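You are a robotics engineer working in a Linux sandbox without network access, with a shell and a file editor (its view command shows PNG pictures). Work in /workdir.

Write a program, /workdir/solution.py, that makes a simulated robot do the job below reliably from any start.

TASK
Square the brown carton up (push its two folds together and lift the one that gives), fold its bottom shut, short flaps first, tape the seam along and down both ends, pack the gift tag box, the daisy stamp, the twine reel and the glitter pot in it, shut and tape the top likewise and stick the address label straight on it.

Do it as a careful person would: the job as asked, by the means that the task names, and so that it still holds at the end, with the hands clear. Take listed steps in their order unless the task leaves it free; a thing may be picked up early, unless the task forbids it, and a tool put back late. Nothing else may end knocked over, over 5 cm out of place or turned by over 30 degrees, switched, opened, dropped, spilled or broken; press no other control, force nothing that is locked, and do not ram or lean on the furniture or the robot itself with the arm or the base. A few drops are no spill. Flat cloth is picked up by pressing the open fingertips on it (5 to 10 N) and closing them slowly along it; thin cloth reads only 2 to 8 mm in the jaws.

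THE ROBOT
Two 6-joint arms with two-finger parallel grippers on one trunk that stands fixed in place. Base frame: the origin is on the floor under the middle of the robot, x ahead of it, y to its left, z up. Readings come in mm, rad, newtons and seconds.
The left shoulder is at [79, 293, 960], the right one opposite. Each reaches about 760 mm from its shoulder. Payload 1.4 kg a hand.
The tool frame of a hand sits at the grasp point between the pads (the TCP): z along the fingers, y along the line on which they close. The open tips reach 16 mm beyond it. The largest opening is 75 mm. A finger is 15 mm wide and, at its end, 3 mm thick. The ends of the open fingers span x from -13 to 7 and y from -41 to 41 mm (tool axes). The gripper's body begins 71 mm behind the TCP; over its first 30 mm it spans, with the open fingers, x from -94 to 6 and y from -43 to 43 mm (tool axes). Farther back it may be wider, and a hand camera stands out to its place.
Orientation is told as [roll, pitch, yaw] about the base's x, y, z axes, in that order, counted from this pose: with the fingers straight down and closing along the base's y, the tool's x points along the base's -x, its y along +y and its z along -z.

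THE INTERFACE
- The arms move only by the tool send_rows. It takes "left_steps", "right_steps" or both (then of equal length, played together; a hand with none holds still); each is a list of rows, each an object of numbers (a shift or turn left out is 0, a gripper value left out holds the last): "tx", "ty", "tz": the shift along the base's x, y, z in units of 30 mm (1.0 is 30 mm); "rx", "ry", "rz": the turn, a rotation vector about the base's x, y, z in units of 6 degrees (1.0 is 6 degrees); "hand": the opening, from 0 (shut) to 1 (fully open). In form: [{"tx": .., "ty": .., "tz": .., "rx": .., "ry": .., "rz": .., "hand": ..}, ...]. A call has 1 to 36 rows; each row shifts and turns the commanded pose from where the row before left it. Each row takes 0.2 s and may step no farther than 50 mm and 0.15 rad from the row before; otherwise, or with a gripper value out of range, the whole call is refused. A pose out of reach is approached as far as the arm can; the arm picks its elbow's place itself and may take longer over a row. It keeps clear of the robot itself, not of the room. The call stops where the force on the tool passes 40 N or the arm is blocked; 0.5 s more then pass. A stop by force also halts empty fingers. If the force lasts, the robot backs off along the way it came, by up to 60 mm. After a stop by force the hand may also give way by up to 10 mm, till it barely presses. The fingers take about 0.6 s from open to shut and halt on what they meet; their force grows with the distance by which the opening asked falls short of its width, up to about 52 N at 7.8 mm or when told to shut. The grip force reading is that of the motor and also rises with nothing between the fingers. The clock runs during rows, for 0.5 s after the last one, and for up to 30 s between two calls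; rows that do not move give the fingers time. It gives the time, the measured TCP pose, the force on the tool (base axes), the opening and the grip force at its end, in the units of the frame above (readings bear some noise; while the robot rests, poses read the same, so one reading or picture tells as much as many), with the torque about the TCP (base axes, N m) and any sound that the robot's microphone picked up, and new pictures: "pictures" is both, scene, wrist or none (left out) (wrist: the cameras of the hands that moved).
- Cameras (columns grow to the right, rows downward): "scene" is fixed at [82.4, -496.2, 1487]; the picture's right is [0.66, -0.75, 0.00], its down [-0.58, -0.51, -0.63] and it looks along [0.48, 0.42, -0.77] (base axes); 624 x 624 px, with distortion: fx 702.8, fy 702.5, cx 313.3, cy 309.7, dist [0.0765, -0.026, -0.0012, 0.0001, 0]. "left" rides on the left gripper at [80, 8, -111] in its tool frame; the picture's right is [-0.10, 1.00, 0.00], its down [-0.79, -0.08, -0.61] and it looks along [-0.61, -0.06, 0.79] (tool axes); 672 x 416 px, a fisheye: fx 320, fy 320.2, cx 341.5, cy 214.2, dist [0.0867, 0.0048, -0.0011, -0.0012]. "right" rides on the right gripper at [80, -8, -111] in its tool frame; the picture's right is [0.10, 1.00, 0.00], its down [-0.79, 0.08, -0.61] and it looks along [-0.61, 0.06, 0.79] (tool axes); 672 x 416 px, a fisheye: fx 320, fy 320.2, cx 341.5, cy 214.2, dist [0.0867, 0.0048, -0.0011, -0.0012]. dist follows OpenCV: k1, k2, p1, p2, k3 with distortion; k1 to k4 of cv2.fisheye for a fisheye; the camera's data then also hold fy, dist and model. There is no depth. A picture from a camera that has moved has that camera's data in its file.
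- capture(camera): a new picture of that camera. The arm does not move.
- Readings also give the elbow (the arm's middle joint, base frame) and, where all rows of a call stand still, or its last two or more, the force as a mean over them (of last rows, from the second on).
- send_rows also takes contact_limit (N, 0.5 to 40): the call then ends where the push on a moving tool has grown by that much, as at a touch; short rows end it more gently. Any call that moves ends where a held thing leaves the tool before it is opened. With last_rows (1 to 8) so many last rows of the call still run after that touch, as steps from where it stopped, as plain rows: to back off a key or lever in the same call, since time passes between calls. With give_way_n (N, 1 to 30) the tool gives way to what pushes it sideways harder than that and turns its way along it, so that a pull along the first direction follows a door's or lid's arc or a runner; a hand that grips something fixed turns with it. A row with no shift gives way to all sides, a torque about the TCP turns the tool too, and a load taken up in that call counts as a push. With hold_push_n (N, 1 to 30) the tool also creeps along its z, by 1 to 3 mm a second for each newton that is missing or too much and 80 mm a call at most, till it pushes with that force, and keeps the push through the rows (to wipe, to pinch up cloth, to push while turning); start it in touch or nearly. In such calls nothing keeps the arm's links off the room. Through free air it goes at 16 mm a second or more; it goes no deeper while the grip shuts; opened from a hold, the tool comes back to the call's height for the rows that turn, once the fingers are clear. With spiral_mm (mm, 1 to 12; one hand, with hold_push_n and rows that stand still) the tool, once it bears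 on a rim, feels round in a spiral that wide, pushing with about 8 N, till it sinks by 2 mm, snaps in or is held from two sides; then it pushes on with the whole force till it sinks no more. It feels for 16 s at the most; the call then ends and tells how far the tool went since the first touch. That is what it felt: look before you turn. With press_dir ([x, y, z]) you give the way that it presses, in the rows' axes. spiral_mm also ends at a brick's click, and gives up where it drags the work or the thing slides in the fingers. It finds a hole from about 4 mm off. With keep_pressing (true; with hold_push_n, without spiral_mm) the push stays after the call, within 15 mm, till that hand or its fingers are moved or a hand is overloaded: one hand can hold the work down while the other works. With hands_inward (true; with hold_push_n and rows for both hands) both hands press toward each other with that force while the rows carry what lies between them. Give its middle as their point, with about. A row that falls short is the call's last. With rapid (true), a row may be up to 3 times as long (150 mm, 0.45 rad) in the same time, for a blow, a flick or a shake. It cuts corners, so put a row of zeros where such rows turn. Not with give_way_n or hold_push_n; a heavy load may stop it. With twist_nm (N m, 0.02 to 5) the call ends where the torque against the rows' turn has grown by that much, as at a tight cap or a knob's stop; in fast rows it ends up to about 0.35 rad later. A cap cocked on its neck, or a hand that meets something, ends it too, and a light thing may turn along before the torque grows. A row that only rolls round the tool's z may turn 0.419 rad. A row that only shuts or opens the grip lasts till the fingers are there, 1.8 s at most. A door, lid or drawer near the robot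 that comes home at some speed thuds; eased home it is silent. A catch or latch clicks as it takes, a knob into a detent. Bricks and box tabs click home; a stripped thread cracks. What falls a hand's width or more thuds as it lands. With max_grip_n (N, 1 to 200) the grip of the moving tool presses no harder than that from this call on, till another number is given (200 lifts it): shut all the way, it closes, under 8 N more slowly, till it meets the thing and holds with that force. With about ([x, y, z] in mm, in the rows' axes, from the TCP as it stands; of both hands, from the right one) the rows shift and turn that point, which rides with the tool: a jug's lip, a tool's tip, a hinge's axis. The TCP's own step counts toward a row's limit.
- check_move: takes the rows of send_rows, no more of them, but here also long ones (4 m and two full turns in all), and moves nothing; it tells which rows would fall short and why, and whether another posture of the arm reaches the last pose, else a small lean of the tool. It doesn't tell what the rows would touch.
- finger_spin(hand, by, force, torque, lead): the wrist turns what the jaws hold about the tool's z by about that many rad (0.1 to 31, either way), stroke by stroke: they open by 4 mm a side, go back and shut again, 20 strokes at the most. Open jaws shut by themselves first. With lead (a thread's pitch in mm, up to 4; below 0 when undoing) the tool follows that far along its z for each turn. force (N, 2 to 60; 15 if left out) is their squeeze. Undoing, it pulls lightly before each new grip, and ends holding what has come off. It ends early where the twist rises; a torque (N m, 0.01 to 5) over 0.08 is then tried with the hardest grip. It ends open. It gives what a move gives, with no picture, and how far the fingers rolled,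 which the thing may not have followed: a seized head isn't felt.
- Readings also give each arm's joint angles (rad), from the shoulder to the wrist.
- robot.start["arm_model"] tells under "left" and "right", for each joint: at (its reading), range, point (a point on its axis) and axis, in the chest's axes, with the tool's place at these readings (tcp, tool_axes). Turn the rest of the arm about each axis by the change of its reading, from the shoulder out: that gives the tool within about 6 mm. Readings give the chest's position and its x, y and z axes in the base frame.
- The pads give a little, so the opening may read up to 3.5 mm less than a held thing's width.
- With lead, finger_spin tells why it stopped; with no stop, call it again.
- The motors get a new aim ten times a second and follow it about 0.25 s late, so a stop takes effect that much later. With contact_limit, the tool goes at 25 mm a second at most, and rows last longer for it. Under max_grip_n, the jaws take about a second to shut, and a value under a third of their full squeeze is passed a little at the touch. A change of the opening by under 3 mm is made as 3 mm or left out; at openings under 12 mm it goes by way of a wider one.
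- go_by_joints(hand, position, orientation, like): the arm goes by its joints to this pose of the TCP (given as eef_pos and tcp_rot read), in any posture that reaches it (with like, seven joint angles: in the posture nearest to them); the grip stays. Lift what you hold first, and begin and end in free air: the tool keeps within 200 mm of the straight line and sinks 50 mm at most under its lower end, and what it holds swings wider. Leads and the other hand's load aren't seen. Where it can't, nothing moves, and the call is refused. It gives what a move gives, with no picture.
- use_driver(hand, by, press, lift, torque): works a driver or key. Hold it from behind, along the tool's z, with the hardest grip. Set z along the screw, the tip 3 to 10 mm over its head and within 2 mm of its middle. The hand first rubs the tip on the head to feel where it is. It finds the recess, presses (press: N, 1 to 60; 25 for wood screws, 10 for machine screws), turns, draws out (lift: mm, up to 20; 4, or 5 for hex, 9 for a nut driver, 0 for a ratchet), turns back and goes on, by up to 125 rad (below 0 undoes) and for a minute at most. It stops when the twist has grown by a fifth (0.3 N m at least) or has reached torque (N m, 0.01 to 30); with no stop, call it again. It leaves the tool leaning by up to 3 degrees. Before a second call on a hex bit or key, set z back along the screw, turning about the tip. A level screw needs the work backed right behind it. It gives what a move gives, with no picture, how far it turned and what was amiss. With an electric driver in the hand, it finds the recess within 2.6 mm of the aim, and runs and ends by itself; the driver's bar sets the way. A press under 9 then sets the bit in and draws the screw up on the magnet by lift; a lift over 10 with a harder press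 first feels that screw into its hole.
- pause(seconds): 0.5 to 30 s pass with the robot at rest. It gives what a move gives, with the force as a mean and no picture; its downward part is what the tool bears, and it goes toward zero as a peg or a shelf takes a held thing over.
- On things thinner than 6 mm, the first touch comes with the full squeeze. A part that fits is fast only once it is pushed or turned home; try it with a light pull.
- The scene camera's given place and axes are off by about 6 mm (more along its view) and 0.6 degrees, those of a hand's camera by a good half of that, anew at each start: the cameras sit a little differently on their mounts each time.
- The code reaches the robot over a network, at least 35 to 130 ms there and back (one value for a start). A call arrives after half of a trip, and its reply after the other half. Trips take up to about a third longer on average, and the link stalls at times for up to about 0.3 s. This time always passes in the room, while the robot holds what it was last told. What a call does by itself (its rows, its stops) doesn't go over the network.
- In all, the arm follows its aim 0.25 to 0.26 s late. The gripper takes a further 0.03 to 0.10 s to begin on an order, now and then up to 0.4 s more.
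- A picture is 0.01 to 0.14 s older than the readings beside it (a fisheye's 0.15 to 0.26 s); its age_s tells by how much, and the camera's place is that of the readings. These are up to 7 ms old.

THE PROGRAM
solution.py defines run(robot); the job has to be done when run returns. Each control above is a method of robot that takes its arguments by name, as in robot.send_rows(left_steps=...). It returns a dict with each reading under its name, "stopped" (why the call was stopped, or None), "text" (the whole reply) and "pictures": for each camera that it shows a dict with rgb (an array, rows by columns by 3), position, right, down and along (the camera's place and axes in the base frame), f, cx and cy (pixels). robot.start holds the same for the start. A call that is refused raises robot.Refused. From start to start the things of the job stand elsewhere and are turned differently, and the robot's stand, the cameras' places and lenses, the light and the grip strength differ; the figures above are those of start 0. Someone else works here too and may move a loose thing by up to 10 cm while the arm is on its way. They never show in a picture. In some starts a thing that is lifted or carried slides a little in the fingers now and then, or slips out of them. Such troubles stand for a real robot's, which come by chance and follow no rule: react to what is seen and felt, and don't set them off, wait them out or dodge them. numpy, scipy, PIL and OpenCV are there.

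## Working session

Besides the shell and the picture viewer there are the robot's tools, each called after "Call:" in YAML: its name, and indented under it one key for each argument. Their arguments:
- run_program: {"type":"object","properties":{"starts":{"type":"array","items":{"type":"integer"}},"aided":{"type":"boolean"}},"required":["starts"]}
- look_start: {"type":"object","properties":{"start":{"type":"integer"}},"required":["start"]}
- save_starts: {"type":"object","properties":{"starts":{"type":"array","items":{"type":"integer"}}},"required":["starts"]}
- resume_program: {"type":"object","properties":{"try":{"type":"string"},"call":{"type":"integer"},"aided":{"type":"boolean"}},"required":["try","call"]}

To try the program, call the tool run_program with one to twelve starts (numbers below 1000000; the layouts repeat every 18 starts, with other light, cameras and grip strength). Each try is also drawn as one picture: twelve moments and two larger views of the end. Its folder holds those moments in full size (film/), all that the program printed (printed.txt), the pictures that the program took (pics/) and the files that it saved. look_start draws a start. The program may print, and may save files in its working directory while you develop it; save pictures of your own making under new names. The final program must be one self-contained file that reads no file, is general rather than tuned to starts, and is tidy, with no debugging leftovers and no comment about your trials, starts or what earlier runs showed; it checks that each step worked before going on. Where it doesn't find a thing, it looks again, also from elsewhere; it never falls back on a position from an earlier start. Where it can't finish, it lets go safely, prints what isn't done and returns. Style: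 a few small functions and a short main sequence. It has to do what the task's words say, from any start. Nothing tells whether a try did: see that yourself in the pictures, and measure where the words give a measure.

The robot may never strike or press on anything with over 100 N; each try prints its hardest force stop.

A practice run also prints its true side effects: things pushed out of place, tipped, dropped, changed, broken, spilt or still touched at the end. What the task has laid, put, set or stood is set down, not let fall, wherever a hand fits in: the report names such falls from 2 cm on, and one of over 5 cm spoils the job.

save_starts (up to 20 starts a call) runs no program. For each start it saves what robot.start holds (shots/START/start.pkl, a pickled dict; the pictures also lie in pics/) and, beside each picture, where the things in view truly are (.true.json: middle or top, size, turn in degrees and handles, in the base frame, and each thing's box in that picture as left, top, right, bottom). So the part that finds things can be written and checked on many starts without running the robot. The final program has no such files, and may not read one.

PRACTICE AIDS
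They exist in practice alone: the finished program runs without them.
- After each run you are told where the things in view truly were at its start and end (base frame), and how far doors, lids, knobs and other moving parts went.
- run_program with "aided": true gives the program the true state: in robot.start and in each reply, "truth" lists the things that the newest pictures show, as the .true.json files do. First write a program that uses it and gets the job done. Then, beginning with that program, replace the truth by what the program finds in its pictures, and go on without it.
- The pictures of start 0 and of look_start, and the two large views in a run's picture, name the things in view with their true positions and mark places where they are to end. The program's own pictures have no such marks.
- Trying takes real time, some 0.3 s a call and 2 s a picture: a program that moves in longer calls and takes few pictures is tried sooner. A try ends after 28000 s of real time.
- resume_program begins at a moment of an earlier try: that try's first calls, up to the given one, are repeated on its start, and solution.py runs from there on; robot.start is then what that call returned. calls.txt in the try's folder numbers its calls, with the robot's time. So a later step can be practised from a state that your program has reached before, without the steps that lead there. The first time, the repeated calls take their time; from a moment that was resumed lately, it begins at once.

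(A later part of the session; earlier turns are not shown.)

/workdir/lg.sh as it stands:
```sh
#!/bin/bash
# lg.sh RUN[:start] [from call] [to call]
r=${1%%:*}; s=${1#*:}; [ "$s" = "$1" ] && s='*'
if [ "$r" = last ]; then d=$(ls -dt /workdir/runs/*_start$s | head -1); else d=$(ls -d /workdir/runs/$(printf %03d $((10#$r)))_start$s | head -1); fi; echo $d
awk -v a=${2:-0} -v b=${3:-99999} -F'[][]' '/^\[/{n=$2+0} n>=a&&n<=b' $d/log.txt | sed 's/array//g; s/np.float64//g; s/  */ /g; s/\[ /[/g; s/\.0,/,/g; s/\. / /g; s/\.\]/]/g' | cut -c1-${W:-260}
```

```bash
cd /workdir; cat /tmp/free.txt; cut -c1-900 /tmp/dry_a.txt; for s in 0 8 10; do W=220 ./lg.sh 100:$s 56 | grep -v "CHECKP\|approach" | head -60; done
```

```text
               total        used        free      shared  buff/cache   available
Mem:            3984        1219        2578          13         422        2765
Swap:              0           0           0
USER       PID %CPU %MEM    VSZ   RSS TTY      STAT START   TIME COMMAND
5 |2erect <4:0.4> l6 <0:0.4> r3 l2 S29/19 r0  |3stand <0:4.0> l4  |4square_up <0:3.8> l4 r4 (538,60,25) |5fold_shorts <0:0.5> l8 l1 l9 r3 l1 r11 l3  |6fold_longs TROUBLE there is no place where the hands can do the work cpu40
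13 |2erect <2:1.0> l3 <0:1.0> r5 l2 S25/20 r1  |3stand <0:4.9> l5  |4square_up <0:4.9> l5 r5 (503,18,22) |5fold_shorts <0:0.6> l8 l1 l9 r3 l1 r11 l3  |6fold_longs TROUBLE there is no place where the hands can do the work cpu41
14 |2erect <4:0.1> l-0! <0:0.1> r6 l2 S22/19 r0  |3stand <0:2.1> l2  |4square_up <0:3.6> l5 r4 (543,58,25) |5fold_shorts <0:0.6> l8 l1 l9 r3 l1 r11 l3  |6fold_longs TROUBLE there is no place where the hands can do the work cpu47
6 |2erect <0:1.1> r1 l1 S21/22 r2  |3stand <0:5.0> l5  |4square_up <0:4.8> l5 r6 (401,-78,13) |5fold_shorts <0:0.6> r1 r9 l3 r1 l11 r3  |6fold_longs <0:1.6> l11 r8 l7 l2 l6 r7 (452,-118,52) |7tape_end r6 l5 r10 l6 r11 r10 l5 r9 r8 r9 r10 (452,-118,52) |8turn_over <0:2.9> r3 l5 l4  |9pack_goods <6:1.0> r10 r10 r4 l7 l7 r7 r3 l6 l6 r8 r1 l8 l8 r9 r1 r2 (422,-218,1)t40 |10fold_shorts <0:3.3> r10 r10 l3 l12 r4 (401,-78,13) |11fold_longs <1:2.2> l11 l5 l4 l6 r7 (482,-138,48)t29 |12tape_end r6 l6 r9 l6 r11 r9 l5 r8 r2 r7 r8 (482,-138,48) |13stick_label l8 l5 r8 r7  |14return_gun r8  cpu112
11 |2erect <1:2.1> r7 <0:2.1> r6 l4 S22/23 r2  |3stand <0:5.4> l5  |4square_up <0:4.6> l5 r6 (419,-84,12) |5fold_shorts <0:0.6> r1 r9 l3 r1 l11 r3  |6fold_longs <0:4.5> l11 r8 l7 l5 l6 r7 (459,-124,51)t31 |7tape_end r6 l6 r10 l6 r11 r10 l4 r10 r8 r9 r10 (459,-124,51) |8turn_over <0:2.3> r3 l4 l2  |9pack_goods <5:1.0> r10 r10 r4 l6 l6 r6 r3 l5 l5 r6 r1 l7 l8 r8 r1 l7 l8 r8 (429,-214,1)t84 |10fold_shorts <0:3.1> r10 r10 l3 l11 r3 (419,-84,11) |11fold_longs <0:1.0> l11 r5 l1 l6 r7 (459,-124,51)t21 |12tape_end r6 l6 r9 l7 r11 r8 l4 r7 r1 r6 r7 (459,-124,51) |13stick_label l8 l5 r8 r7  |14return_gun r8  cpu221
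16 |2erect <0:1.0> r6 l1 S21/23 r2 t22 |3stand <0:2.4> r2 t24 |4square_up <0:4.0> l4 r6 (404,-115,9) |5fold_shorts <0:0.6> r1 r9 l3 r1 l11 r3  |6fold_longs <0:3.2> l11 r9 l7 l3 l6 r7 (454,-125,51) |7tape_end r4 l5 r10 l6 r11 r10 l5 r9 r8 r9 r10 (454,-125,51) |8turn_over <0:1.3> r3 l4 l1  |9pack_goods <7:1.0> r10 r4 l6 l6 r7 r3 l6 l6 r7 r1 r3 r1 r6 (424,-215,1)t72 |10fold_shorts <0:2.9> r10 r10 l3 l11 r3 (404,-115,8) |11fold_longs <1:2.1> l11 l6 l4 l5 r7 (484,-145,47)t24 |12tape_end r4 l6 r9 l6 r11 r9 l5 r8 r2 r7 r8 (484,-145,47) |13stick_label l8 l5 r8 r7  |14return_gun r9  cpu186
/workdir/runs/100_start0
[56] ===== find the things
[60] find gun scene score 0.84 moved [27.5 5.9]
[61] find feeder scene score 0.94 moved [18 2.3] err [-4 -13.2] 0.3
[62] find tray scene score 0.60 moved [15.7 3 ] err [-2.2 -14.2] -1.0
[63] find gift tag box scene score 0.83 moved [54.7 2.8] err [-2.9 -13.5] -3.8
[64] find daisy stamp scene score 0.85 moved [60 2.2] err [-4.2 -14 ] -3.2
[65] find twine reel scene score 0.91 moved [61.1 0 ] err [-4.3 -13.8] -1.0
[66] find glitter pot scene score 0.68 moved [61.7 0 ] err [-3.6 -10.5] -1.0
[66] ===== open the carton
[67] fit 18 [(-86, np.int64(177), np.int64(80)), (-82, np.int64(115), np.int64(118)), (-67, np.int64(52), np.int64(166)), (-57, np.int64(56), np.int64(178)), (-47, np.int64(32), np.int64(163)), (-39, np.int64(114), np.in
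[67] fit 114 [(-86, np.int64(177), np.int64(80)), (-82, np.int64(115), np.int64(118)), (-67, np.int64(52), np.int64(166)), (-57, np.int64(56), np.int64(178)), (-47, np.int64(32), np.int64(163)), (-39, np.int64(114), np.i
[67] located [469 -187.3 746.4] shear -86.5 moved [13.7 17.3] flaps [0 0 0 0] 
[67] rehearsed trial [0] 2.3
[67] plan right 102.9 4.9 erect/open_up/plan_opening
[67] plan left 92.8 2.7 erect/open_up/plan_opening
[67] strength 19.0 26.0
[67] plan right 0 2.3 erect/open_up
[71] fit 18 [(-86, np.int64(45), np.int64(2))]
[71] fit 114 [(-86, np.int64(45), np.int64(2)), (-86, np.int64(45), np.int64(2))]
[76] open [1.5 -0.2 0.9] [-0.2 0 -0.5] 240.3
[77] open [-3.5 1.6 2.1] [-0.4 -0.7 -2 ] 162.0
[78] open [-4.4 1.8 3.4] [0.1 -0.1 -2.1] 167.0
[79] open [-2.4 2.2 2.5] [1.3 0.2 1.3] 162.0
[80] open [4.7 -1.5 2.2] [2.2 -0.3 -2.9] 167.2
[81] open [-3.7 4.1 2.8] [0 0.5 1.3] 163.0
[82] open [1 -1.6 2.3] [-0.4 -0.3 -2.1] 167.1
[83] open [7.3 -1.5 2.7] [-0.4 0.6 1.8] 162.8
[84] open [-6.1 1.8 2.4] [-0.3 0.2 -1.7] 167.9
[85] open [-0.3 1.3 2.6] [0.1 0.5 1.2] 162.1
[86] open [6 -3 2.5] [-0.5 0.1 -2.2] 166.8
[87] open [1.2 1 2.9] [-0.6 0.2 1.7] 162.4
[88] open [8.4 -3.1 0.2] [1.4 0.7 -2.1] 166.3
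[89] open [-8.9 2.1 1.2] [-2.5 0.7 0.3] 378.8
[90] TROUBLE the carton's folds did not give persist/erect/open_up/expect
[91] trouble
[98] fit 18 [(-87, np.int64(23), np.int64(231)), (-77, np.int64(26), np.int64(212)), (-67, np.int64(37), np.int64(187)), (-58, np.int64(24), np.int64(189)), (-47, np.int64(36), np.int64(165)), (-40, np.int64(50), np.int6
[98] fit 114 [(-87, np.int64(23), np.int64(231)), (-77, np.int64(26), np.int64(212)), (-67, np.int64(37), np.int64(187)), (-58, np.int64(24), np.int64(189)), (-47, np.int64(36), np.int64(165)), (-40, np.int64(50), np.int
[98] located [540.7 -74.7 746.3] shear -86.6 moved [133.5 12.7] flaps [0 0 0 0] 
[98] rehearsed trial [1] 2.5
[98] plan right 102.1 4.1 erect/lay_out/drag_flat
[104] fit 18 [(-87, np.int64(150), np.int64(7))]
[107] r [-0.4 -1.4 -4 ] [0.3 -0.3 -10.7]
[110] r [-6 -0.4 -5.6] [-2.4 -2.6 -12.4]
[113] r [-4.4 -0.9 -4.6] [-3.1 -2.6 -14 ]
[116] r [-4.5 -1.7 -3.7] [-3.5 -2.8 -14.7]
[119] r [-5.6 -1.7 -4 ] [-3.8 -2.9 -14.6]
[123] fit 18 [(-87, np.int64(215), np.int64(42))]
[123] fit 114 [(-87, np.int64(215), np.int64(42)), (-87, np.int64(215), np.int64(42))]
[123] located [416.6 -209.5 746.3] shear -86.6 moved [6.1 2.3] flaps [0 0 0 0] 
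[123] rehearsed trial [0] 1.8
[123] plan right 100.1 5.9 erect/open_up/plan_opening
[123] plan left 99.5 4.5 erect/open_up/plan_opening
[123] strength 23.0 22.0
[123] plan right 0 1.8 erect/open_up
[127] fit 18 [(-87, np.int64(54), np.int64(1))]
[127] fit 114 [(-87, np.int64(54), np.int64(1)), (-87, np.int64(44), np.int64(24))]
[132] open [-3.2 2.1 1.8] [2.5 -1.3 0 ] 252.4
[133] open [-2.9 1.5 1.3] [-1.7 -0.1 1.1] 187.2
[134] open [0.5 0.2 1.5] [-1.1 0 -2.8] 179.0
/workdir/runs/100_start8
[56] ===== find the things
[59] find gun scene score 0.73 moved [46.9 0.4]
[60] find feeder scene score 0.71 moved [11.6 2.9] err [-4.3 0.7] 0.5
[61] find tray scene score 0.51 moved [17.1 0.6] err [-2.1 -5.9] -0.2
[62] find gift tag box scene score 0.67 moved [60.8 5 ] err [-3.3 3.3] -5.2
[63] find daisy stamp scene score 0.77 moved [56.3 4.8] err [-3.9 0.6] -5.0
[64] find twine reel scene score 0.82 moved [64.9 0 ] err [-4.8 0 ] -0.2
[65] find glitter pot scene score 0.61 moved [57 0] err [-2.7 4.8] -0.2
[65] ===== open the carton
[66] fit 18 [(-87, np.int64(238), np.int64(1)), (-86, np.int64(243), np.int64(0)), (-67, np.int64(85), np.int64(127)), (-54, np.int64(87), np.int64(131)), (-52, np.int64(95), np.int64(119)), (-40, np.int64(106), np.int64
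[66] located [408.2 -208.2 746.6] shear -86.4 moved [19.5 0.2] err [-2.6 4.4 -0.2] 0.6 tilt 0 flaps [0 0 0 0] 
[66] rehearsed trial [0] 2.1
[66] plan right 102.6 5.7 erect/open_up/plan_opening
[66] plan left 94.9 2.1 erect/open_up/plan_opening
[66] strength 19.0 23.0
[66] plan right 0 2.4 erect/open_up
[70] fit 18 [(-86, np.int64(183), np.int64(1))]
[72] [407 -61 742] -92.0 0 open [0.2 1.5 -0.1] [-0.8 -2.3 0.5] 256.4
[73] [398 -39 743] -98.0 1 open [-1.4 2.2 1.5] [-3.2 -6.9 0.7] 208.1
[74] [397 -35 754] -100.0 7 open [-2.5 -0.1 0.9] [-4.8 -6 -2.4] 200.9
[75] [397 -37 742] -99.0 0 open [4.1 -2.2 -3 ] [-3 0.1 -1.3] 255.7
[76] [397 -37 742] -99.0 0 open [-1.7 2.1 2.7] [-7.8 -2.3 -2.6] 211.8
[77] [397 -37 742] -99.0 0 open [-1.8 0.1 1.2] [-4.9 1.5 0.9] 379.3
[79] fit 18 [(-86, np.int64(35), np.int64(164)), (-80, np.int64(55), np.int64(133)), (-67, np.int64(52), np.int64(92)), (-58, np.int64(29), np.int64(113)), (-48, np.int64(64), np.int64(94)), (-42, np.int64(81), np.int64(
[79] fit 114 [(-86, np.int64(35), np.int64(164)), (-80, np.int64(55), np.int64(133)), (-67, np.int64(52), np.int64(92)), (-58, np.int64(29), np.int64(113)), (-48, np.int64(64), np.int64(94)), (-42, np.int64(81), np.int64
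[82] fit 18 [(-86, np.int64(35), np.int64(199)), (-80, np.int64(66), np.int64(177)), (-68, np.int64(53), np.int64(162)), (-58, np.int64(37), np.int64(170)), (-47, np.int64(62), np.int64(139)), (-42, np.int64(88), np.int6
[82] fit 114 [(-86, np.int64(35), np.int64(199)), (-80, np.int64(66), np.int64(177)), (-68, np.int64(53), np.int64(162)), (-58, np.int64(37), np.int64(170)), (-47, np.int64(62), np.int64(139)), (-42, np.int64(88), np.int
[82] TROUBLE the carton is not to be seen as it should stand persist/erect/locate/expect
[83] [397 -37 742] -99.0 0 trouble
[90] fit 18 [(-86, np.int64(36), np.int64(198)), (-80, np.int64(67), np.int64(178)), (-68, np.int64(56), np.int64(160)), (-58, np.int64(39), np.int64(170)), (-47, np.int64(62), np.int64(139)), (-42, np.int64(84), np.int6
[90] fit 114 [(-86, np.int64(36), np.int64(198)), (-80, np.int64(67), np.int64(178)), (-68, np.int64(56), np.int64(160)), (-58, np.int64(39), np.int64(170)), (-47, np.int64(62), np.int64(139)), (-42, np.int64(84), np.int
[91] fit 18 [(-86, np.int64(37), np.int64(196)), (-80, np.int64(68), np.int64(176)), (-68, np.int64(57), np.int64(155)), (-57, np.int64(38), np.int64(172)), (-47, np.int64(63), np.int64(137)), (-42, np.int64(89), np.int6
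[91] fit 114 [(-86, np.int64(37), np.int64(196)), (-80, np.int64(68), np.int64(176)), (-68, np.int64(57), np.int64(155)), (-57, np.int64(38), np.int64(172)), (-47, np.int64(63), np.int64(137)), (-42, np.int64(89), np.int
[91] TROUBLE the carton is not to be seen as it should stand persist/erect/locate/expect
[92] [397 -37 742] -99.0 0 trouble
[99] fit 18 [(-86, np.int64(35), np.int64(198)), (-80, np.int64(67), np.int64(177)), (-68, np.int64(55), np.int64(157)), (-58, np.int64(39), np.int64(172)), (-47, np.int64(61), np.int64(139)), (-42, np.int64(86), np.int6
[99] fit 114 [(-86, np.int64(35), np.int64(198)), (-80, np.int64(67), np.int64(177)), (-68, np.int64(55), np.int64(157)), (-58, np.int64(39), np.int64(172)), (-47, np.int64(61), np.int64(139)), (-42, np.int64(86), np.int
[100] fit 18 [(-86, np.int64(35), np.int64(198)), (-80, np.int64(68), np.int64(177)), (-68, np.int64(53), np.int64(160)), (-58, np.int64(38), np.int64(169)), (-47, np.int64(65), np.int64(136)), (-42, np.int64(87), np.int
[100] fit 114 [(-86, np.int64(35), np.int64(198)), (-80, np.int64(68), np.int64(177)), (-68, np.int64(53), np.int64(160)), (-58, np.int64(38), np.int64(169)), (-47, np.int64(65), np.int64(136)), (-42, np.int64(87), np.in
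[100] TROUBLE the carton is not to be seen as it should stand persist/erect/locate/expect
[101] [397 -37 742] -99.0 0 trouble
[108] fit 18 [(-86, np.int64(37), np.int64(197)), (-80, np.int64(66), np.int64(178)), (-68, np.int64(54), np.int64(158)), (-58, np.int64(34), np.int64(173)), (-47, np.int64(60), np.int64(141)), (-42, np.int64(85), np.int
[108] fit 114 [(-86, np.int64(37), np.int64(197)), (-80, np.int64(66), np.int64(178)), (-68, np.int64(54), np.int64(158)), (-58, np.int64(34), np.int64(173)), (-47, np.int64(60), np.int64(141)), (-42, np.int64(85), np.in
[109] fit 18 [(-86, np.int64(36), np.int64(198)), (-80, np.int64(66), np.int64(177)), (-69, np.int64(55), np.int64(156)), (-58, np.int64(38), np.int64(171)), (-47, np.int64(61), np.int64(139)), (-42, np.int64(90), np.int
[109] fit 114 [(-86, np.int64(36), np.int64(198)), (-80, np.int64(66), np.int64(177)), (-69, np.int64(55), np.int64(156)), (-58, np.int64(38), np.int64(171)), (-47, np.int64(61), np.int64(139)), (-42, np.int64(90), np.in
[109] TROUBLE the carton is not to be seen as it should stand persist/erect/locate/expect
[110] [397 -37 742] -99.0 0 trouble
[116] GAVE UP open the carton
/workdir/runs/100_start10
[57] find gun scene score 0.83 moved [56.9 9 ]
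[58] find feeder scene score 0.85 moved [18.2 13.3] err [-5.1 -9.6] 0.7
[59] find tray scene score 0.57 moved [26.8 4.7] err [-2.9 -14.6] 0.2
[60] find gift tag box scene score 0.70 moved [57.1 3.6] err [-4.1 -10 ] -3.3
[61] find daisy stamp scene score 0.80 moved [58.9 3.4] err [-4.9 -12.1] -3.1
[62] find twine reel scene score 0.85 moved [63.6 0 ] err [-4.9 -11.2] 0.2
[63] find glitter pot scene score 0.61 moved [59.1 0 ] err [-4.4 -8 ] 0.2
[63] ===== open the carton
[64] fit 18 [(-86, np.int64(214), np.int64(35)), (-86, np.int64(223), np.int64(42)), (-67, np.int64(76), np.int64(141)), (-58, np.int64(85), np.int64(132)), (-48, np.int64(111), np.int64(110)), (-40, np.int64(78), np.int
[64] located [304.7 -164.3 747.7] shear -85.5 moved [21.9 2.6] err [-4.8 -6.8 -0.2] -0.4 tilt 0 flaps [0 0 0 0] 
[64] rehearsed trial [1] 2.0
[64] plan right 108.3 8.3 erect/lay_out/drag_flat
[69] fit 18 [(-86, np.int64(160), np.int64(17))]
[71] [306 -81 742] -87.0 0 r [-1.7 -0.1 -3.6] [0 0 -10]
[74] [316 -86 742] -88.0 0 r [11.9 -2.6 -3.4] [5.8 -3.1 -13 ]
[76] [349 -100 742] -88.0 0 r [2.6 1.2 -3.3] [5.8 -2.6 -13.7]
[79] [369 -108 742] -88.0 0 r [5.6 -1.9 -3.1] [5.4 -2.1 -14.2]
[82] [389 -116 742] -89.0 0 r [10.1 -3.5 -2.8] [5.6 -2.3 -14 ]
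[85] fit 18 [(-86, np.int64(244), np.int64(0))]
[85] located [385.1 -200.4 747.7] shear -85.5 moved [16.4 0.6] err [-4.8 -7.9 -0.3] -0.4 tilt 0 flaps [0 0 0 0] 
[85] rehearsed trial [1] 2.0
[85] plan right 108.2 8.2 erect/lay_out/drag_flat
[90] fit 18 [(-86, np.int64(190), np.int64(1))]
[92] [389 -116 742] -89.0 0 r [-2.6 -1.2 -3.1] [0 0 -10]
[93] [389 -116 742] -89.0 0 r [0.4 -0.6 -2.9] [2.6 -1.3 -10.7]
[94] [389 -116 742] -89.0 0 r [3.6 -1.7 -2.8] [2.8 -1.2 -11.6]
[97] [390 -116 742] -89.0 0 r [6.7 -3 -3.6] [4.5 -1.8 -14.6]
[100] [395 -117 742] -89.0 0 r [5.3 -3.5 -3.4] [4.9 -2.2 -14.4]
[103] fit 18 [(-86, np.int64(244), np.int64(0))]
[103] located [390.9 -201.4 747.7] shear -85.5 moved [10.8 0.3] err [-4.5 -7.9 -0.2] -0.7 tilt 0 flaps [0 0 0 0] 
[103] rehearsed trial [0] 1.1
[103] plan right 101.7 3.6 erect/open_up/plan_opening
[103] plan left 99.6 3.6 erect/open_up/plan_opening
[103] strength 23.0 25.0
[103] plan right 0 3.0 erect/open_up
[107] fit 18 [(-86, np.int64(170), np.int64(1))]
[112] [402 -44 742] -96.0 0 open [-2.1 1.8 1.5] [-0.2 -0.7 1.5] 257.6
[113] [402 -3 742] -96.0 0 open [-2 1.7 0.9] [1.1 0.4 -1 ] 178.0
[114] [402 -3 742] -96.0 0 open [-0.7 1.1 -0.2] [0.8 -1.2 -2.9] 179.8
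[115] [402 -3 742] -96.0 0 open [-1.8 2.3 1.3] [0.8 1 2.9] 174.1
[116] [402 -3 742] -96.0 0 open [-1.9 0.9 0.7] [-0.3 -0.8 -3.1] 179.0
[117] [402 -3 743] -96.0 1 open [0.7 0.5 -0.1] [0.4 -0.2 2.1] 175.5
[118] [402 -3 742] -96.0 0 open [0.5 -0.7 0.5] [-1.1 -1 -1.4] 179.8
[119] [402 -3 742] -96.0 0 open [0 0.8 0.2] [0.6 0.5 1.2] 174.8
[120] [402 -3 742] -96.0 0 open [-0.6 -1.5 0.2] [0 -0.7 -1.9] 180.0
[121] [402 -3 743] -96.0 0 open [-0.2 1.2 0.6] [-0.3 1.1 2.2] 175.3
[122] [402 -3 742] -96.0 0 open [1.4 -0.5 1.5] [-0.5 0.3 -3.8] 180.2
[123] [402 -4 743] -96.0 1 open [-1.1 1.1 0.1] [-0.5 0.7 1.7] 175.6
[124] [402 -4 742] -96.0 0 open [-0.5 0.6 0.4] [-0.5 -0.7 -2.1] 180.3
[125] [410 -80 742] -88.0 0 open [2.5 -1.1 -1.6] [-1.2 0.5 3.1] 367.0
[126] TROUBLE the carton's folds did not give persist/erect/open_up/expect
[127] [410 -80 742] -88.0 0 trouble
[134] fit 18 [(-87, np.int64(108), np.int64(133)), (-74, np.int64(143), np.int64(93)), (-67, np.int64(92), np.int64(127)), (-57, np.int64(89), np.int64(133)), (-48, np.int64(130), np.int64(109)), (-40, np.int64(83), np.i
[134] fit 114 [(-87, np.int64(108), np.int64(133)), (-74, np.int64(143), np.int64(93)), (-67, np.int64(92), np.int64(127)), (-57, np.int64(89), np.int64(133)), (-48, np.int64(130), np.int64(109)), (-40, np.int64(83), np.
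[134] located [408.8 -162.7 746.4] shear -86.5 moved [42.6 1.8] err [-4 -6.2 -0.3] 0.1 tilt 0 flaps [0 0 0 0] 
[134] rehearsed trial [1] 2.0
[134] plan right 108.0 8.0 erect/lay_out/drag_flat
[139] fit 18 [(-87, np.int64(199), np.int64(0))]
[141] [410 -80 742] -88.0 0 r [-0.8 2.6 -2.9] [0 0 -10]
```

```bash
cd /workdir && for s in 0 1 2 3 4 7 8 9 10 12 15 17; do d=runs/100_start$s; echo $s $(stat -c %y $d/ck_0.pkl | cut -c12-19) $(stat -c %y $d/log.txt | cut -c12-19) $(grep CHECKP $d/log.txt | tail -1); done; ls -la --time-style=full-iso runs/100_start3 | head -12; diff <(sed -n '/^def plan_opening/,/^def stand_up/p' v/src_096/f_c_fold.py) <(sed -n '/^def plan_opening/,/^def stand_up/p' src/f_c_fold.py)
```

```text
0 04:54:11 05:06:55 [66] CHECKPOINT 2 t 81.7 real 154 cpu 13
1 04:54:16 05:09:19 [66] CHECKPOINT 2 t 79.2 real 162 cpu 12
2 04:53:31 05:22:12 [402] CHECKPOINT 8 t 797.7 real 1525 cpu 109
3 04:54:13 06:06:02 [1105] CHECKPOINT 14 t 2326.6 real 4262 cpu 334
4 04:54:58 05:15:51 [284] CHECKPOINT 6 t 599.8 real 1044 cpu 109
7 04:54:15 05:57:34 [986] CHECKPOINT 14 t 1918.6 real 3652 cpu 245
8 04:53:30 05:04:23 [65] CHECKPOINT 2 t 78.2 real 157 cpu 12
9 04:53:31 05:23:28 [407] CHECKPOINT 8 t 795.0 real 1595 cpu 125
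10 04:55:03 05:08:32 [63] CHECKPOINT 2 t 82.5 real 166 cpu 13
12 04:55:00 05:27:23 [514] CHECKPOINT 8 t 974.8 real 1782 cpu 157
15 04:53:31 05:06:56 [127] CHECKPOINT 2 t 166.8 real 284 cpu 23
17 04:54:58 05:12:58 [236] CHECKPOINT 6 t 503.3 real 886 cpu 74
total 66308
drwxr-xr-x   4 agent agent    4096 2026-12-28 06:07:43.799006303 +0000 .
drwxr-xr-x 146 agent agent    4096 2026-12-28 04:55:02.526797806 +0000 ..
-rw-r--r--   1 agent agent   24848 1970-01-01 00:00:00.000000000 +0000 calls.txt
-rw-r--r--   1 agent agent    2166 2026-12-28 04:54:13.465775772 +0000 ck_0.pkl
-rw-r--r--   1 agent agent    3424 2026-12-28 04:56:26.561786790 +0000 ck_1.pkl
-rw-r--r--   1 agent agent    5739 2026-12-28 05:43:59.467746695 +0000 ck_10.pkl
-rw-r--r--   1 agent agent    5718 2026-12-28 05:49:48.293229535 +0000 ck_11.pkl
-rw-r--r--   1 agent agent    5697 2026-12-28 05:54:01.211053631 +0000 ck_12.pkl
-rw-r--r--   1 agent agent    5704 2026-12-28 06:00:39.567427418 +0000 ck_13.pkl
-rw-r--r--   1 agent agent    5691 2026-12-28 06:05:15.037025919 +0000 ck_14.pkl
-rw-r--r--   1 agent agent    5378 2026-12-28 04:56:48.778397656 +0000 ck_2.pkl
5c5
<     late, ups = np.interp(widest, (55, 97), (0, 1)), np.interp(widest[2:], (35, 62), (0, 26))
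---
>     late, ups = np.interp(widest, (55, 97), (0, 1)), np.interp(widest[3:], (35, 62), (0, 26))
7a8,10
>     # Where the fold juts out over the table's edge, the fingers push it with their roots: so the wrist gives less.
>     deep = 50 * (apply(inv(rig.mat), folds[0])[0] < TABLE_EDGE - 20)
>     right.point = TIP - deep * Z
10c13
<     paths = tip_at(tips, front[:3, :3] @ turn(Y, -leans - more * late) @ turn(X, -overs) @ facing(-Z, Y) @ turn(Z, yaws))
---
>     paths = tip_at(tips, front[:3, :3] @ turn(Y, -leans - more * late) @ turn(X, -overs) @ facing(-Z, Y) @ turn(Z, yaws)) @ pose(deep * (1 - late)[:, None] * Z)
13c16
<     stops = (fronts @ pose(vec([0, 118, 55], [0, 113, 4], *[[0, 106 - up / slope, up] for up, slope in zip(ups, np.tan(np.radians(widest[2:])))])))[:, :3, 3]
---
>     stops = vec([0, 118, 55], [0, 113, 4], [0, 106, 3], *[[0, 106 - up / slope, up] for up, slope in zip(ups, np.tan(np.radians(widest[3:])))])
15c18
<     paths = tip_at(stops, front[:3, :3] @ turn(X, -18 * late) @ turn(Y, -leans) @ turn(X, -unders) @ facing(-Z, -X) @ turn(Z, yaws))
---
>     paths = tip_at((fronts @ pose(stops))[:, :3, 3], front[:3, :3] @ turn(X, -18 * late) @ turn(Y, -leans) @ turn(X, -unders) @ facing(-Z, -X) @ turn(Z, yaws))
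31c34
<     presses = 7 * (np.abs(np.arange(15) - 4.5) < 3)[:, None]
---
>     presses = np.r_[0, 0, 0, 4, 7, 7, 7, 7, np.zeros(7)][:, None]
36,37c39,40
<         brief(rig, "open", left.force, right.force, "%.1f" % np.linalg.norm(apply(left.now(), TIP) - apply(right.now(), TIP)))
<         return np.linalg.norm(apply(left.now(), TIP) - apply(right.now(), TIP))
---
>         brief(rig, "open", left.force, right.force, "%.1f" % np.linalg.norm(apply(left.now(), TIP) - apply(right.now(), right.point)))
>         return np.linalg.norm(apply(left.now(), TIP) - apply(right.now(), right.point))
42,44c45,46
<     rig.go({left: [(plans[left][2], forces[left][2])]}, speed=5)
<     advance([2, 3], 4)
<     for _ in range(3):
---
>     advance([2, 2, 2, 3], 4)
>     for _ in range(6):
50a53
>     right.unload()
```

```bash
cd /workdir && for s in 1 2 3 4 7 9 12 15 17; do W=120 ./lg.sh 100:$s 56 | grep "open \|strength\|TROUBLE.*erect\|STOPPED.*erect\|start" | awk '{printf "%s\n", $0}' | sed 's/open \[.*\] / /' | cut -c1-70 | paste -sd'|' | cut -c1-1800; done
```

```text
/workdir/runs/100_start1|[66] ===== open the carton|[88] strength 19.0 29.0|[95] [415 -103 742] -98.0 0  370.3|[96] [415 -103 744] -98.0 1  371.3|[97] [414 -101 757] -99.0 9  370.1|[98] [413 -101 744] -100.0 1  370.9|[131] strength 20.0 26.0|[140] [415 -35 742] -94.0 0  252.0|[141] [411 -9 742] -95.0 0  195.4|[142] [410 -8 754] -96.0 7  191.7|[143] [410 -7 742] -97.0 0  194.2|[144] [411 -8 754] -97.0 7  190.8|[145] [410 -7 742] -97.0 0  193.9|[146] [412 -8 754] -97.0 7  191.6|[147] [411 -7 742] -97.0 0  194.2|[148] [412 -7 754] -97.0 6  191.4|[149] [412 -7 742] -98.0 0  194.1|[150] [413 -7 754] -97.0 6  193.1|[151] [412 -7 742] -97.0 0  194.6|[152] [413 -7 753] -97.0 6  193.2|[153] [412 -7 742] -97.0 0  353.0|[154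] TROUBLE the carton's folds did not give persist/erect/open_up/ex|[182] strength 19.0 26.0|[191] [418 -27 742] -95.0 0  248.9|[192] [414 -9 742] -99.0 0  201.1|[193] [413 -7 754] -100.0 7  195.9|[194] [413 -7 742] -100.0 0  255.5|[195] [413 -7 742] -100.0 0  210.8|[196] [413 -7 742] -100.0 0  380.6|[201] TROUBLE the carton is not to be seen as it should stand persist/|[210] TROUBLE the carton is not to be seen as it should stand persist/|[217] GAVE UP open the carton
/workdir/runs/100_start2|[70] ===== open the carton|[71] strength 25.0 29.0|[77] [384 -26 742] -88.0 0  371.7|[78] [384 -26 744] -88.0 1  372.2|[79] [385 -25 758] -88.0 9 lw2  371.2|[80] [384 -25 742] -88.0 0 lw5  373.2|[81] [384 -26 742] -89.0 0 lw25  363.7|[82] [382 -29 742] -87.0 0 lw49  339.3|[83] [384 -80 752] -86.0 5 lw102  240.5|[84] [383 -83 742] -87.0 0 lw42  391.5
/workdir/runs/100_start3|[66] ===== open the carton|[67] strength 18.0 22.0|[76] [496 -70 742] -97.0 0  369.2|[77] [496 -70 743] -97.0 0  369.0|[78] [498 -69 758] -96.0 9  366.7|[79] [499 -70 745] -96.0 2  370.3|[80] [499 -69 758] -96.0 9  366.8|[81] [500 -70 746] -96.0 2  369.5|[82] [500 -69 758] -95.0 9 lw2  367.5|[83] [501 -70 746] -95.0 2  369.3|[84] [501 -69 758] -95.0 9 lw2  367.7|[85] [501 -70 746] -95.0 2 lw2  369.5|[86] [501 -69 758] -96.0 9 lw2  366.6|[87] [501 -70 746] -96.0 2 lw2  369.7|[88] [501 -69 758] -96.0 9 lw2  367.4|[89] [499 -71 742] -97.0 0  374.4|[90] TROUBLE the carton's folds did not give persist/erect/open_up/exp|[98] strength 17.0 22.0|[107] [499 -67 742] -97.0 0  371.2|[108] [499 -67 744] -96.0 1  370.1|[109] [500 -66 758] -96.0 9  368.9|[110] [501 -67 746] -95.0 2  370.9|[111] [502 -66 758] -95.0 9  369.3|[112] [502 -67 746] -95.0 2 lw2  371.6|[113] [502 -66 759] -96.0 9 lw2  369.2|[114] [501 -66 745] -96.0 2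 lw2  371.2|[115] [501 -66 758] -96.0 9 lw2  368.8|[116] [501 -66 746] -96.0 2 lw2  371.5|[117] [501 -65 758] -96.0 9 lw2  368.8|[118] [501 -66 745] -96.0 2 lw2  371.2|[119] [501 -65 758] -96.0 9 lw2  368.5|[120] [500 -66 742] -97.0 0  381.1|[121] TROUBLE the carton's folds did not give persist/erect/open_up/ex|[152] strength 23.0 25.0|[161] [412 -28 742] -93.0 0  263.5|[162] [412 -21 742] -91.0 0  176.1|[163] [412 -21 742] -91.0 0  191.3|[164] [412 -21 742] -91.0 0  175.6|[165] [412 -21 742] -91.0 0  188.2|[166] [412 -21 742] -91.0 0  176.7|[167] [412 -21 742] -91.0 0  189.5|[168] [412 -21 742] -91.0 0  176.0|[169] [412 -21 742] -91.0 0  190.0|[170] [412 -21 742] -91.0 0  176.3|[171] [412 -21 742] -91.0 0  190.2|[172] [412 -21 742] -91.0 0  176.2|[173] [412 -21 742] -91.0 0  190.9|[174] [412 -20 742] -91.0 0  373.6|[175] TROUBLE the car
/workdir/runs/100_start4|[65] ===== open the carton|[90] strength 17.0 29.0|[96] [462 -68 742] -107.0 0  244.4|[97] [447 -69 742] -104.0 0  177.6|[98] [447 -69 742] -104.0 0  176.1|[99] [447 -69 742] -104.0 0  177.5|[100] [447 -69 742] -104.0 0  174.0|[101] [447 -69 742] -104.0 0  175.8|[102] [447 -69 742] -104.0 0  173.8|[103] [447 -69 742] -104.0 0  176.5|[104] [447 -69 742] -104.0 0  173.0|[105] [447 -69 742] -104.0 0  175.7|[106] [447 -69 742] -104.0 0  173.6|[107] [447 -69 742] -104.0 0  175.6|[108] [447 -69 742] -104.0 0  174.3|[109] [497 -23 742] -104.0 0  341.7|[110] TROUBLE the carton's folds did not give persist/erect/open_up/ex|[142] strength 22.0 29.0|[150] [423 -122 743] -102.0 1  370.7|[151] [425 -121 742] -100.0 1 lw4  371.4|[152] [425 -121 742] -97.0 0 lw25  362.3|[153] [425 -122 742] -97.0 0 lw49  337.8|[154] [411 -173 751] -100.0 5 lw104  234.7|[155] [408 -173 749] -101.0 4 lw41  387.1
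/workdir/runs/100_start7|[66] ===== open the carton|[91] strength 19.0 26.0|[100] [442 -129 742] -97.0 0 lw2  374.0|[101] [440 -127 742] -95.0 0 lw5  374.8|[102] [444 -128 742] -93.0 0 lw27  364.5|[103] [444 -129 742] -93.0 0 lw50  339.9|[104] [436 -180 752] -95.0 6 lw103  239.7|[105] [433 -180 750] -96.0 5 lw41  390.5
/workdir/runs/100_start9|[66] ===== open the carton|[67] strength 20.0 29.0|[76]  371.6|[77]  370.7|[78] lw2  367.8|[79] lw2  371.2|[80] lw2  368.1|[81] lw8  370.0|[82] lw30  358.6|[83] lw54  333.2|[84] lw102  243.2|[85] lw41  392.0
/workdir/runs/100_start12|[74] ===== open the carton|[147] strength 27.0 29.0|[154] [382 -37 743] -94.0 0  371.4|[155] [383 -37 742] -93.0 0 lw5  373.4|[156] [384 -38 742] -93.0 0 lw26  363.3|[157] [383 -39 742] -93.0 0 lw50  337.3|[158] [376 -92 752] -94.0 6 lw103  238.6|[159] [375 -95 742] -94.0 0 lw40  388.9
/workdir/runs/100_start15|[127] ===== open the carton|[155] strength 22.0 21.0|[164] [418 -147 742] -87.0 0  372.1|[165] [418 -147 742] -87.0 0  372.9|[166] [419 -145 755] -86.0 7  370.0|[167] [420 -146 742] -86.0 0  371.9|[168] [420 -145 755] -86.0 8  369.3|[169] [420 -145 742] -86.0 0  372.1|[170] [420 -145 756] -86.0 8  368.9|[171] [421 -145 742] -86.0 0  372.1|[172] [420 -144 756] -86.0 8  368.5|[173] [421 -145 742] -86.0 0  371.7|[174] [420 -144 756] -86.0 8  368.8|[175] [421 -145 742] -85.0 0  371.5|[176] [420 -144 756] -86.0 8  369.1|[177] [420 -145 742] -86.0 0  379.7|[178] TROUBLE the carton's folds did not give persist/erect/open_up/ex|[186] strength 22.0 21.0|[195] [413 -68 742] -89.0 0  262.1|[196] [406 -28 742] -93.0 0  207.3|[197] [404 -26 742] -94.0 0  191.7|[198] [404 -26 742] -94.0 0  255.5|[199] [404 -26 742] -94.0 0  209.3|[200] [404 -26 742] -94.0 0  380.0|[205] TROUBLE the carton is not to be seen as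 it should stand persist/|[214] TROUBLE the carton is not to be seen as it should stand persist/
/workdir/runs/100_start17|[66] ===== open the carton|[67] strength 22.0 23.0|[74] [425 -140 744] -90.0 1  374.0|[75] [424 -140 743] -90.0 1  374.0|[76] [424 -139 756] -90.0 7  372.4|[77] [424 -140 743] -90.0 1  374.6|[78] [424 -139 756] -90.0 7  372.7|[79] [424 -140 743] -90.0 0  374.5|[80] [424 -139 756] -90.0 7  373.8|[81] [424 -139 742] -90.0 0  375.4|[82] [424 -138 755] -90.0 7  372.8|[83] [425 -139 742] -90.0 0  374.8|[84] [424 -139 742] -90.0 0 lw21  368.0|[85] [424 -139 743] -90.0 0 lw44  346.0|[86] [423 -195 752] -91.0 6 lw106  232.9|[87] [423 -195 751] -90.0 5 lw43  382.8
```

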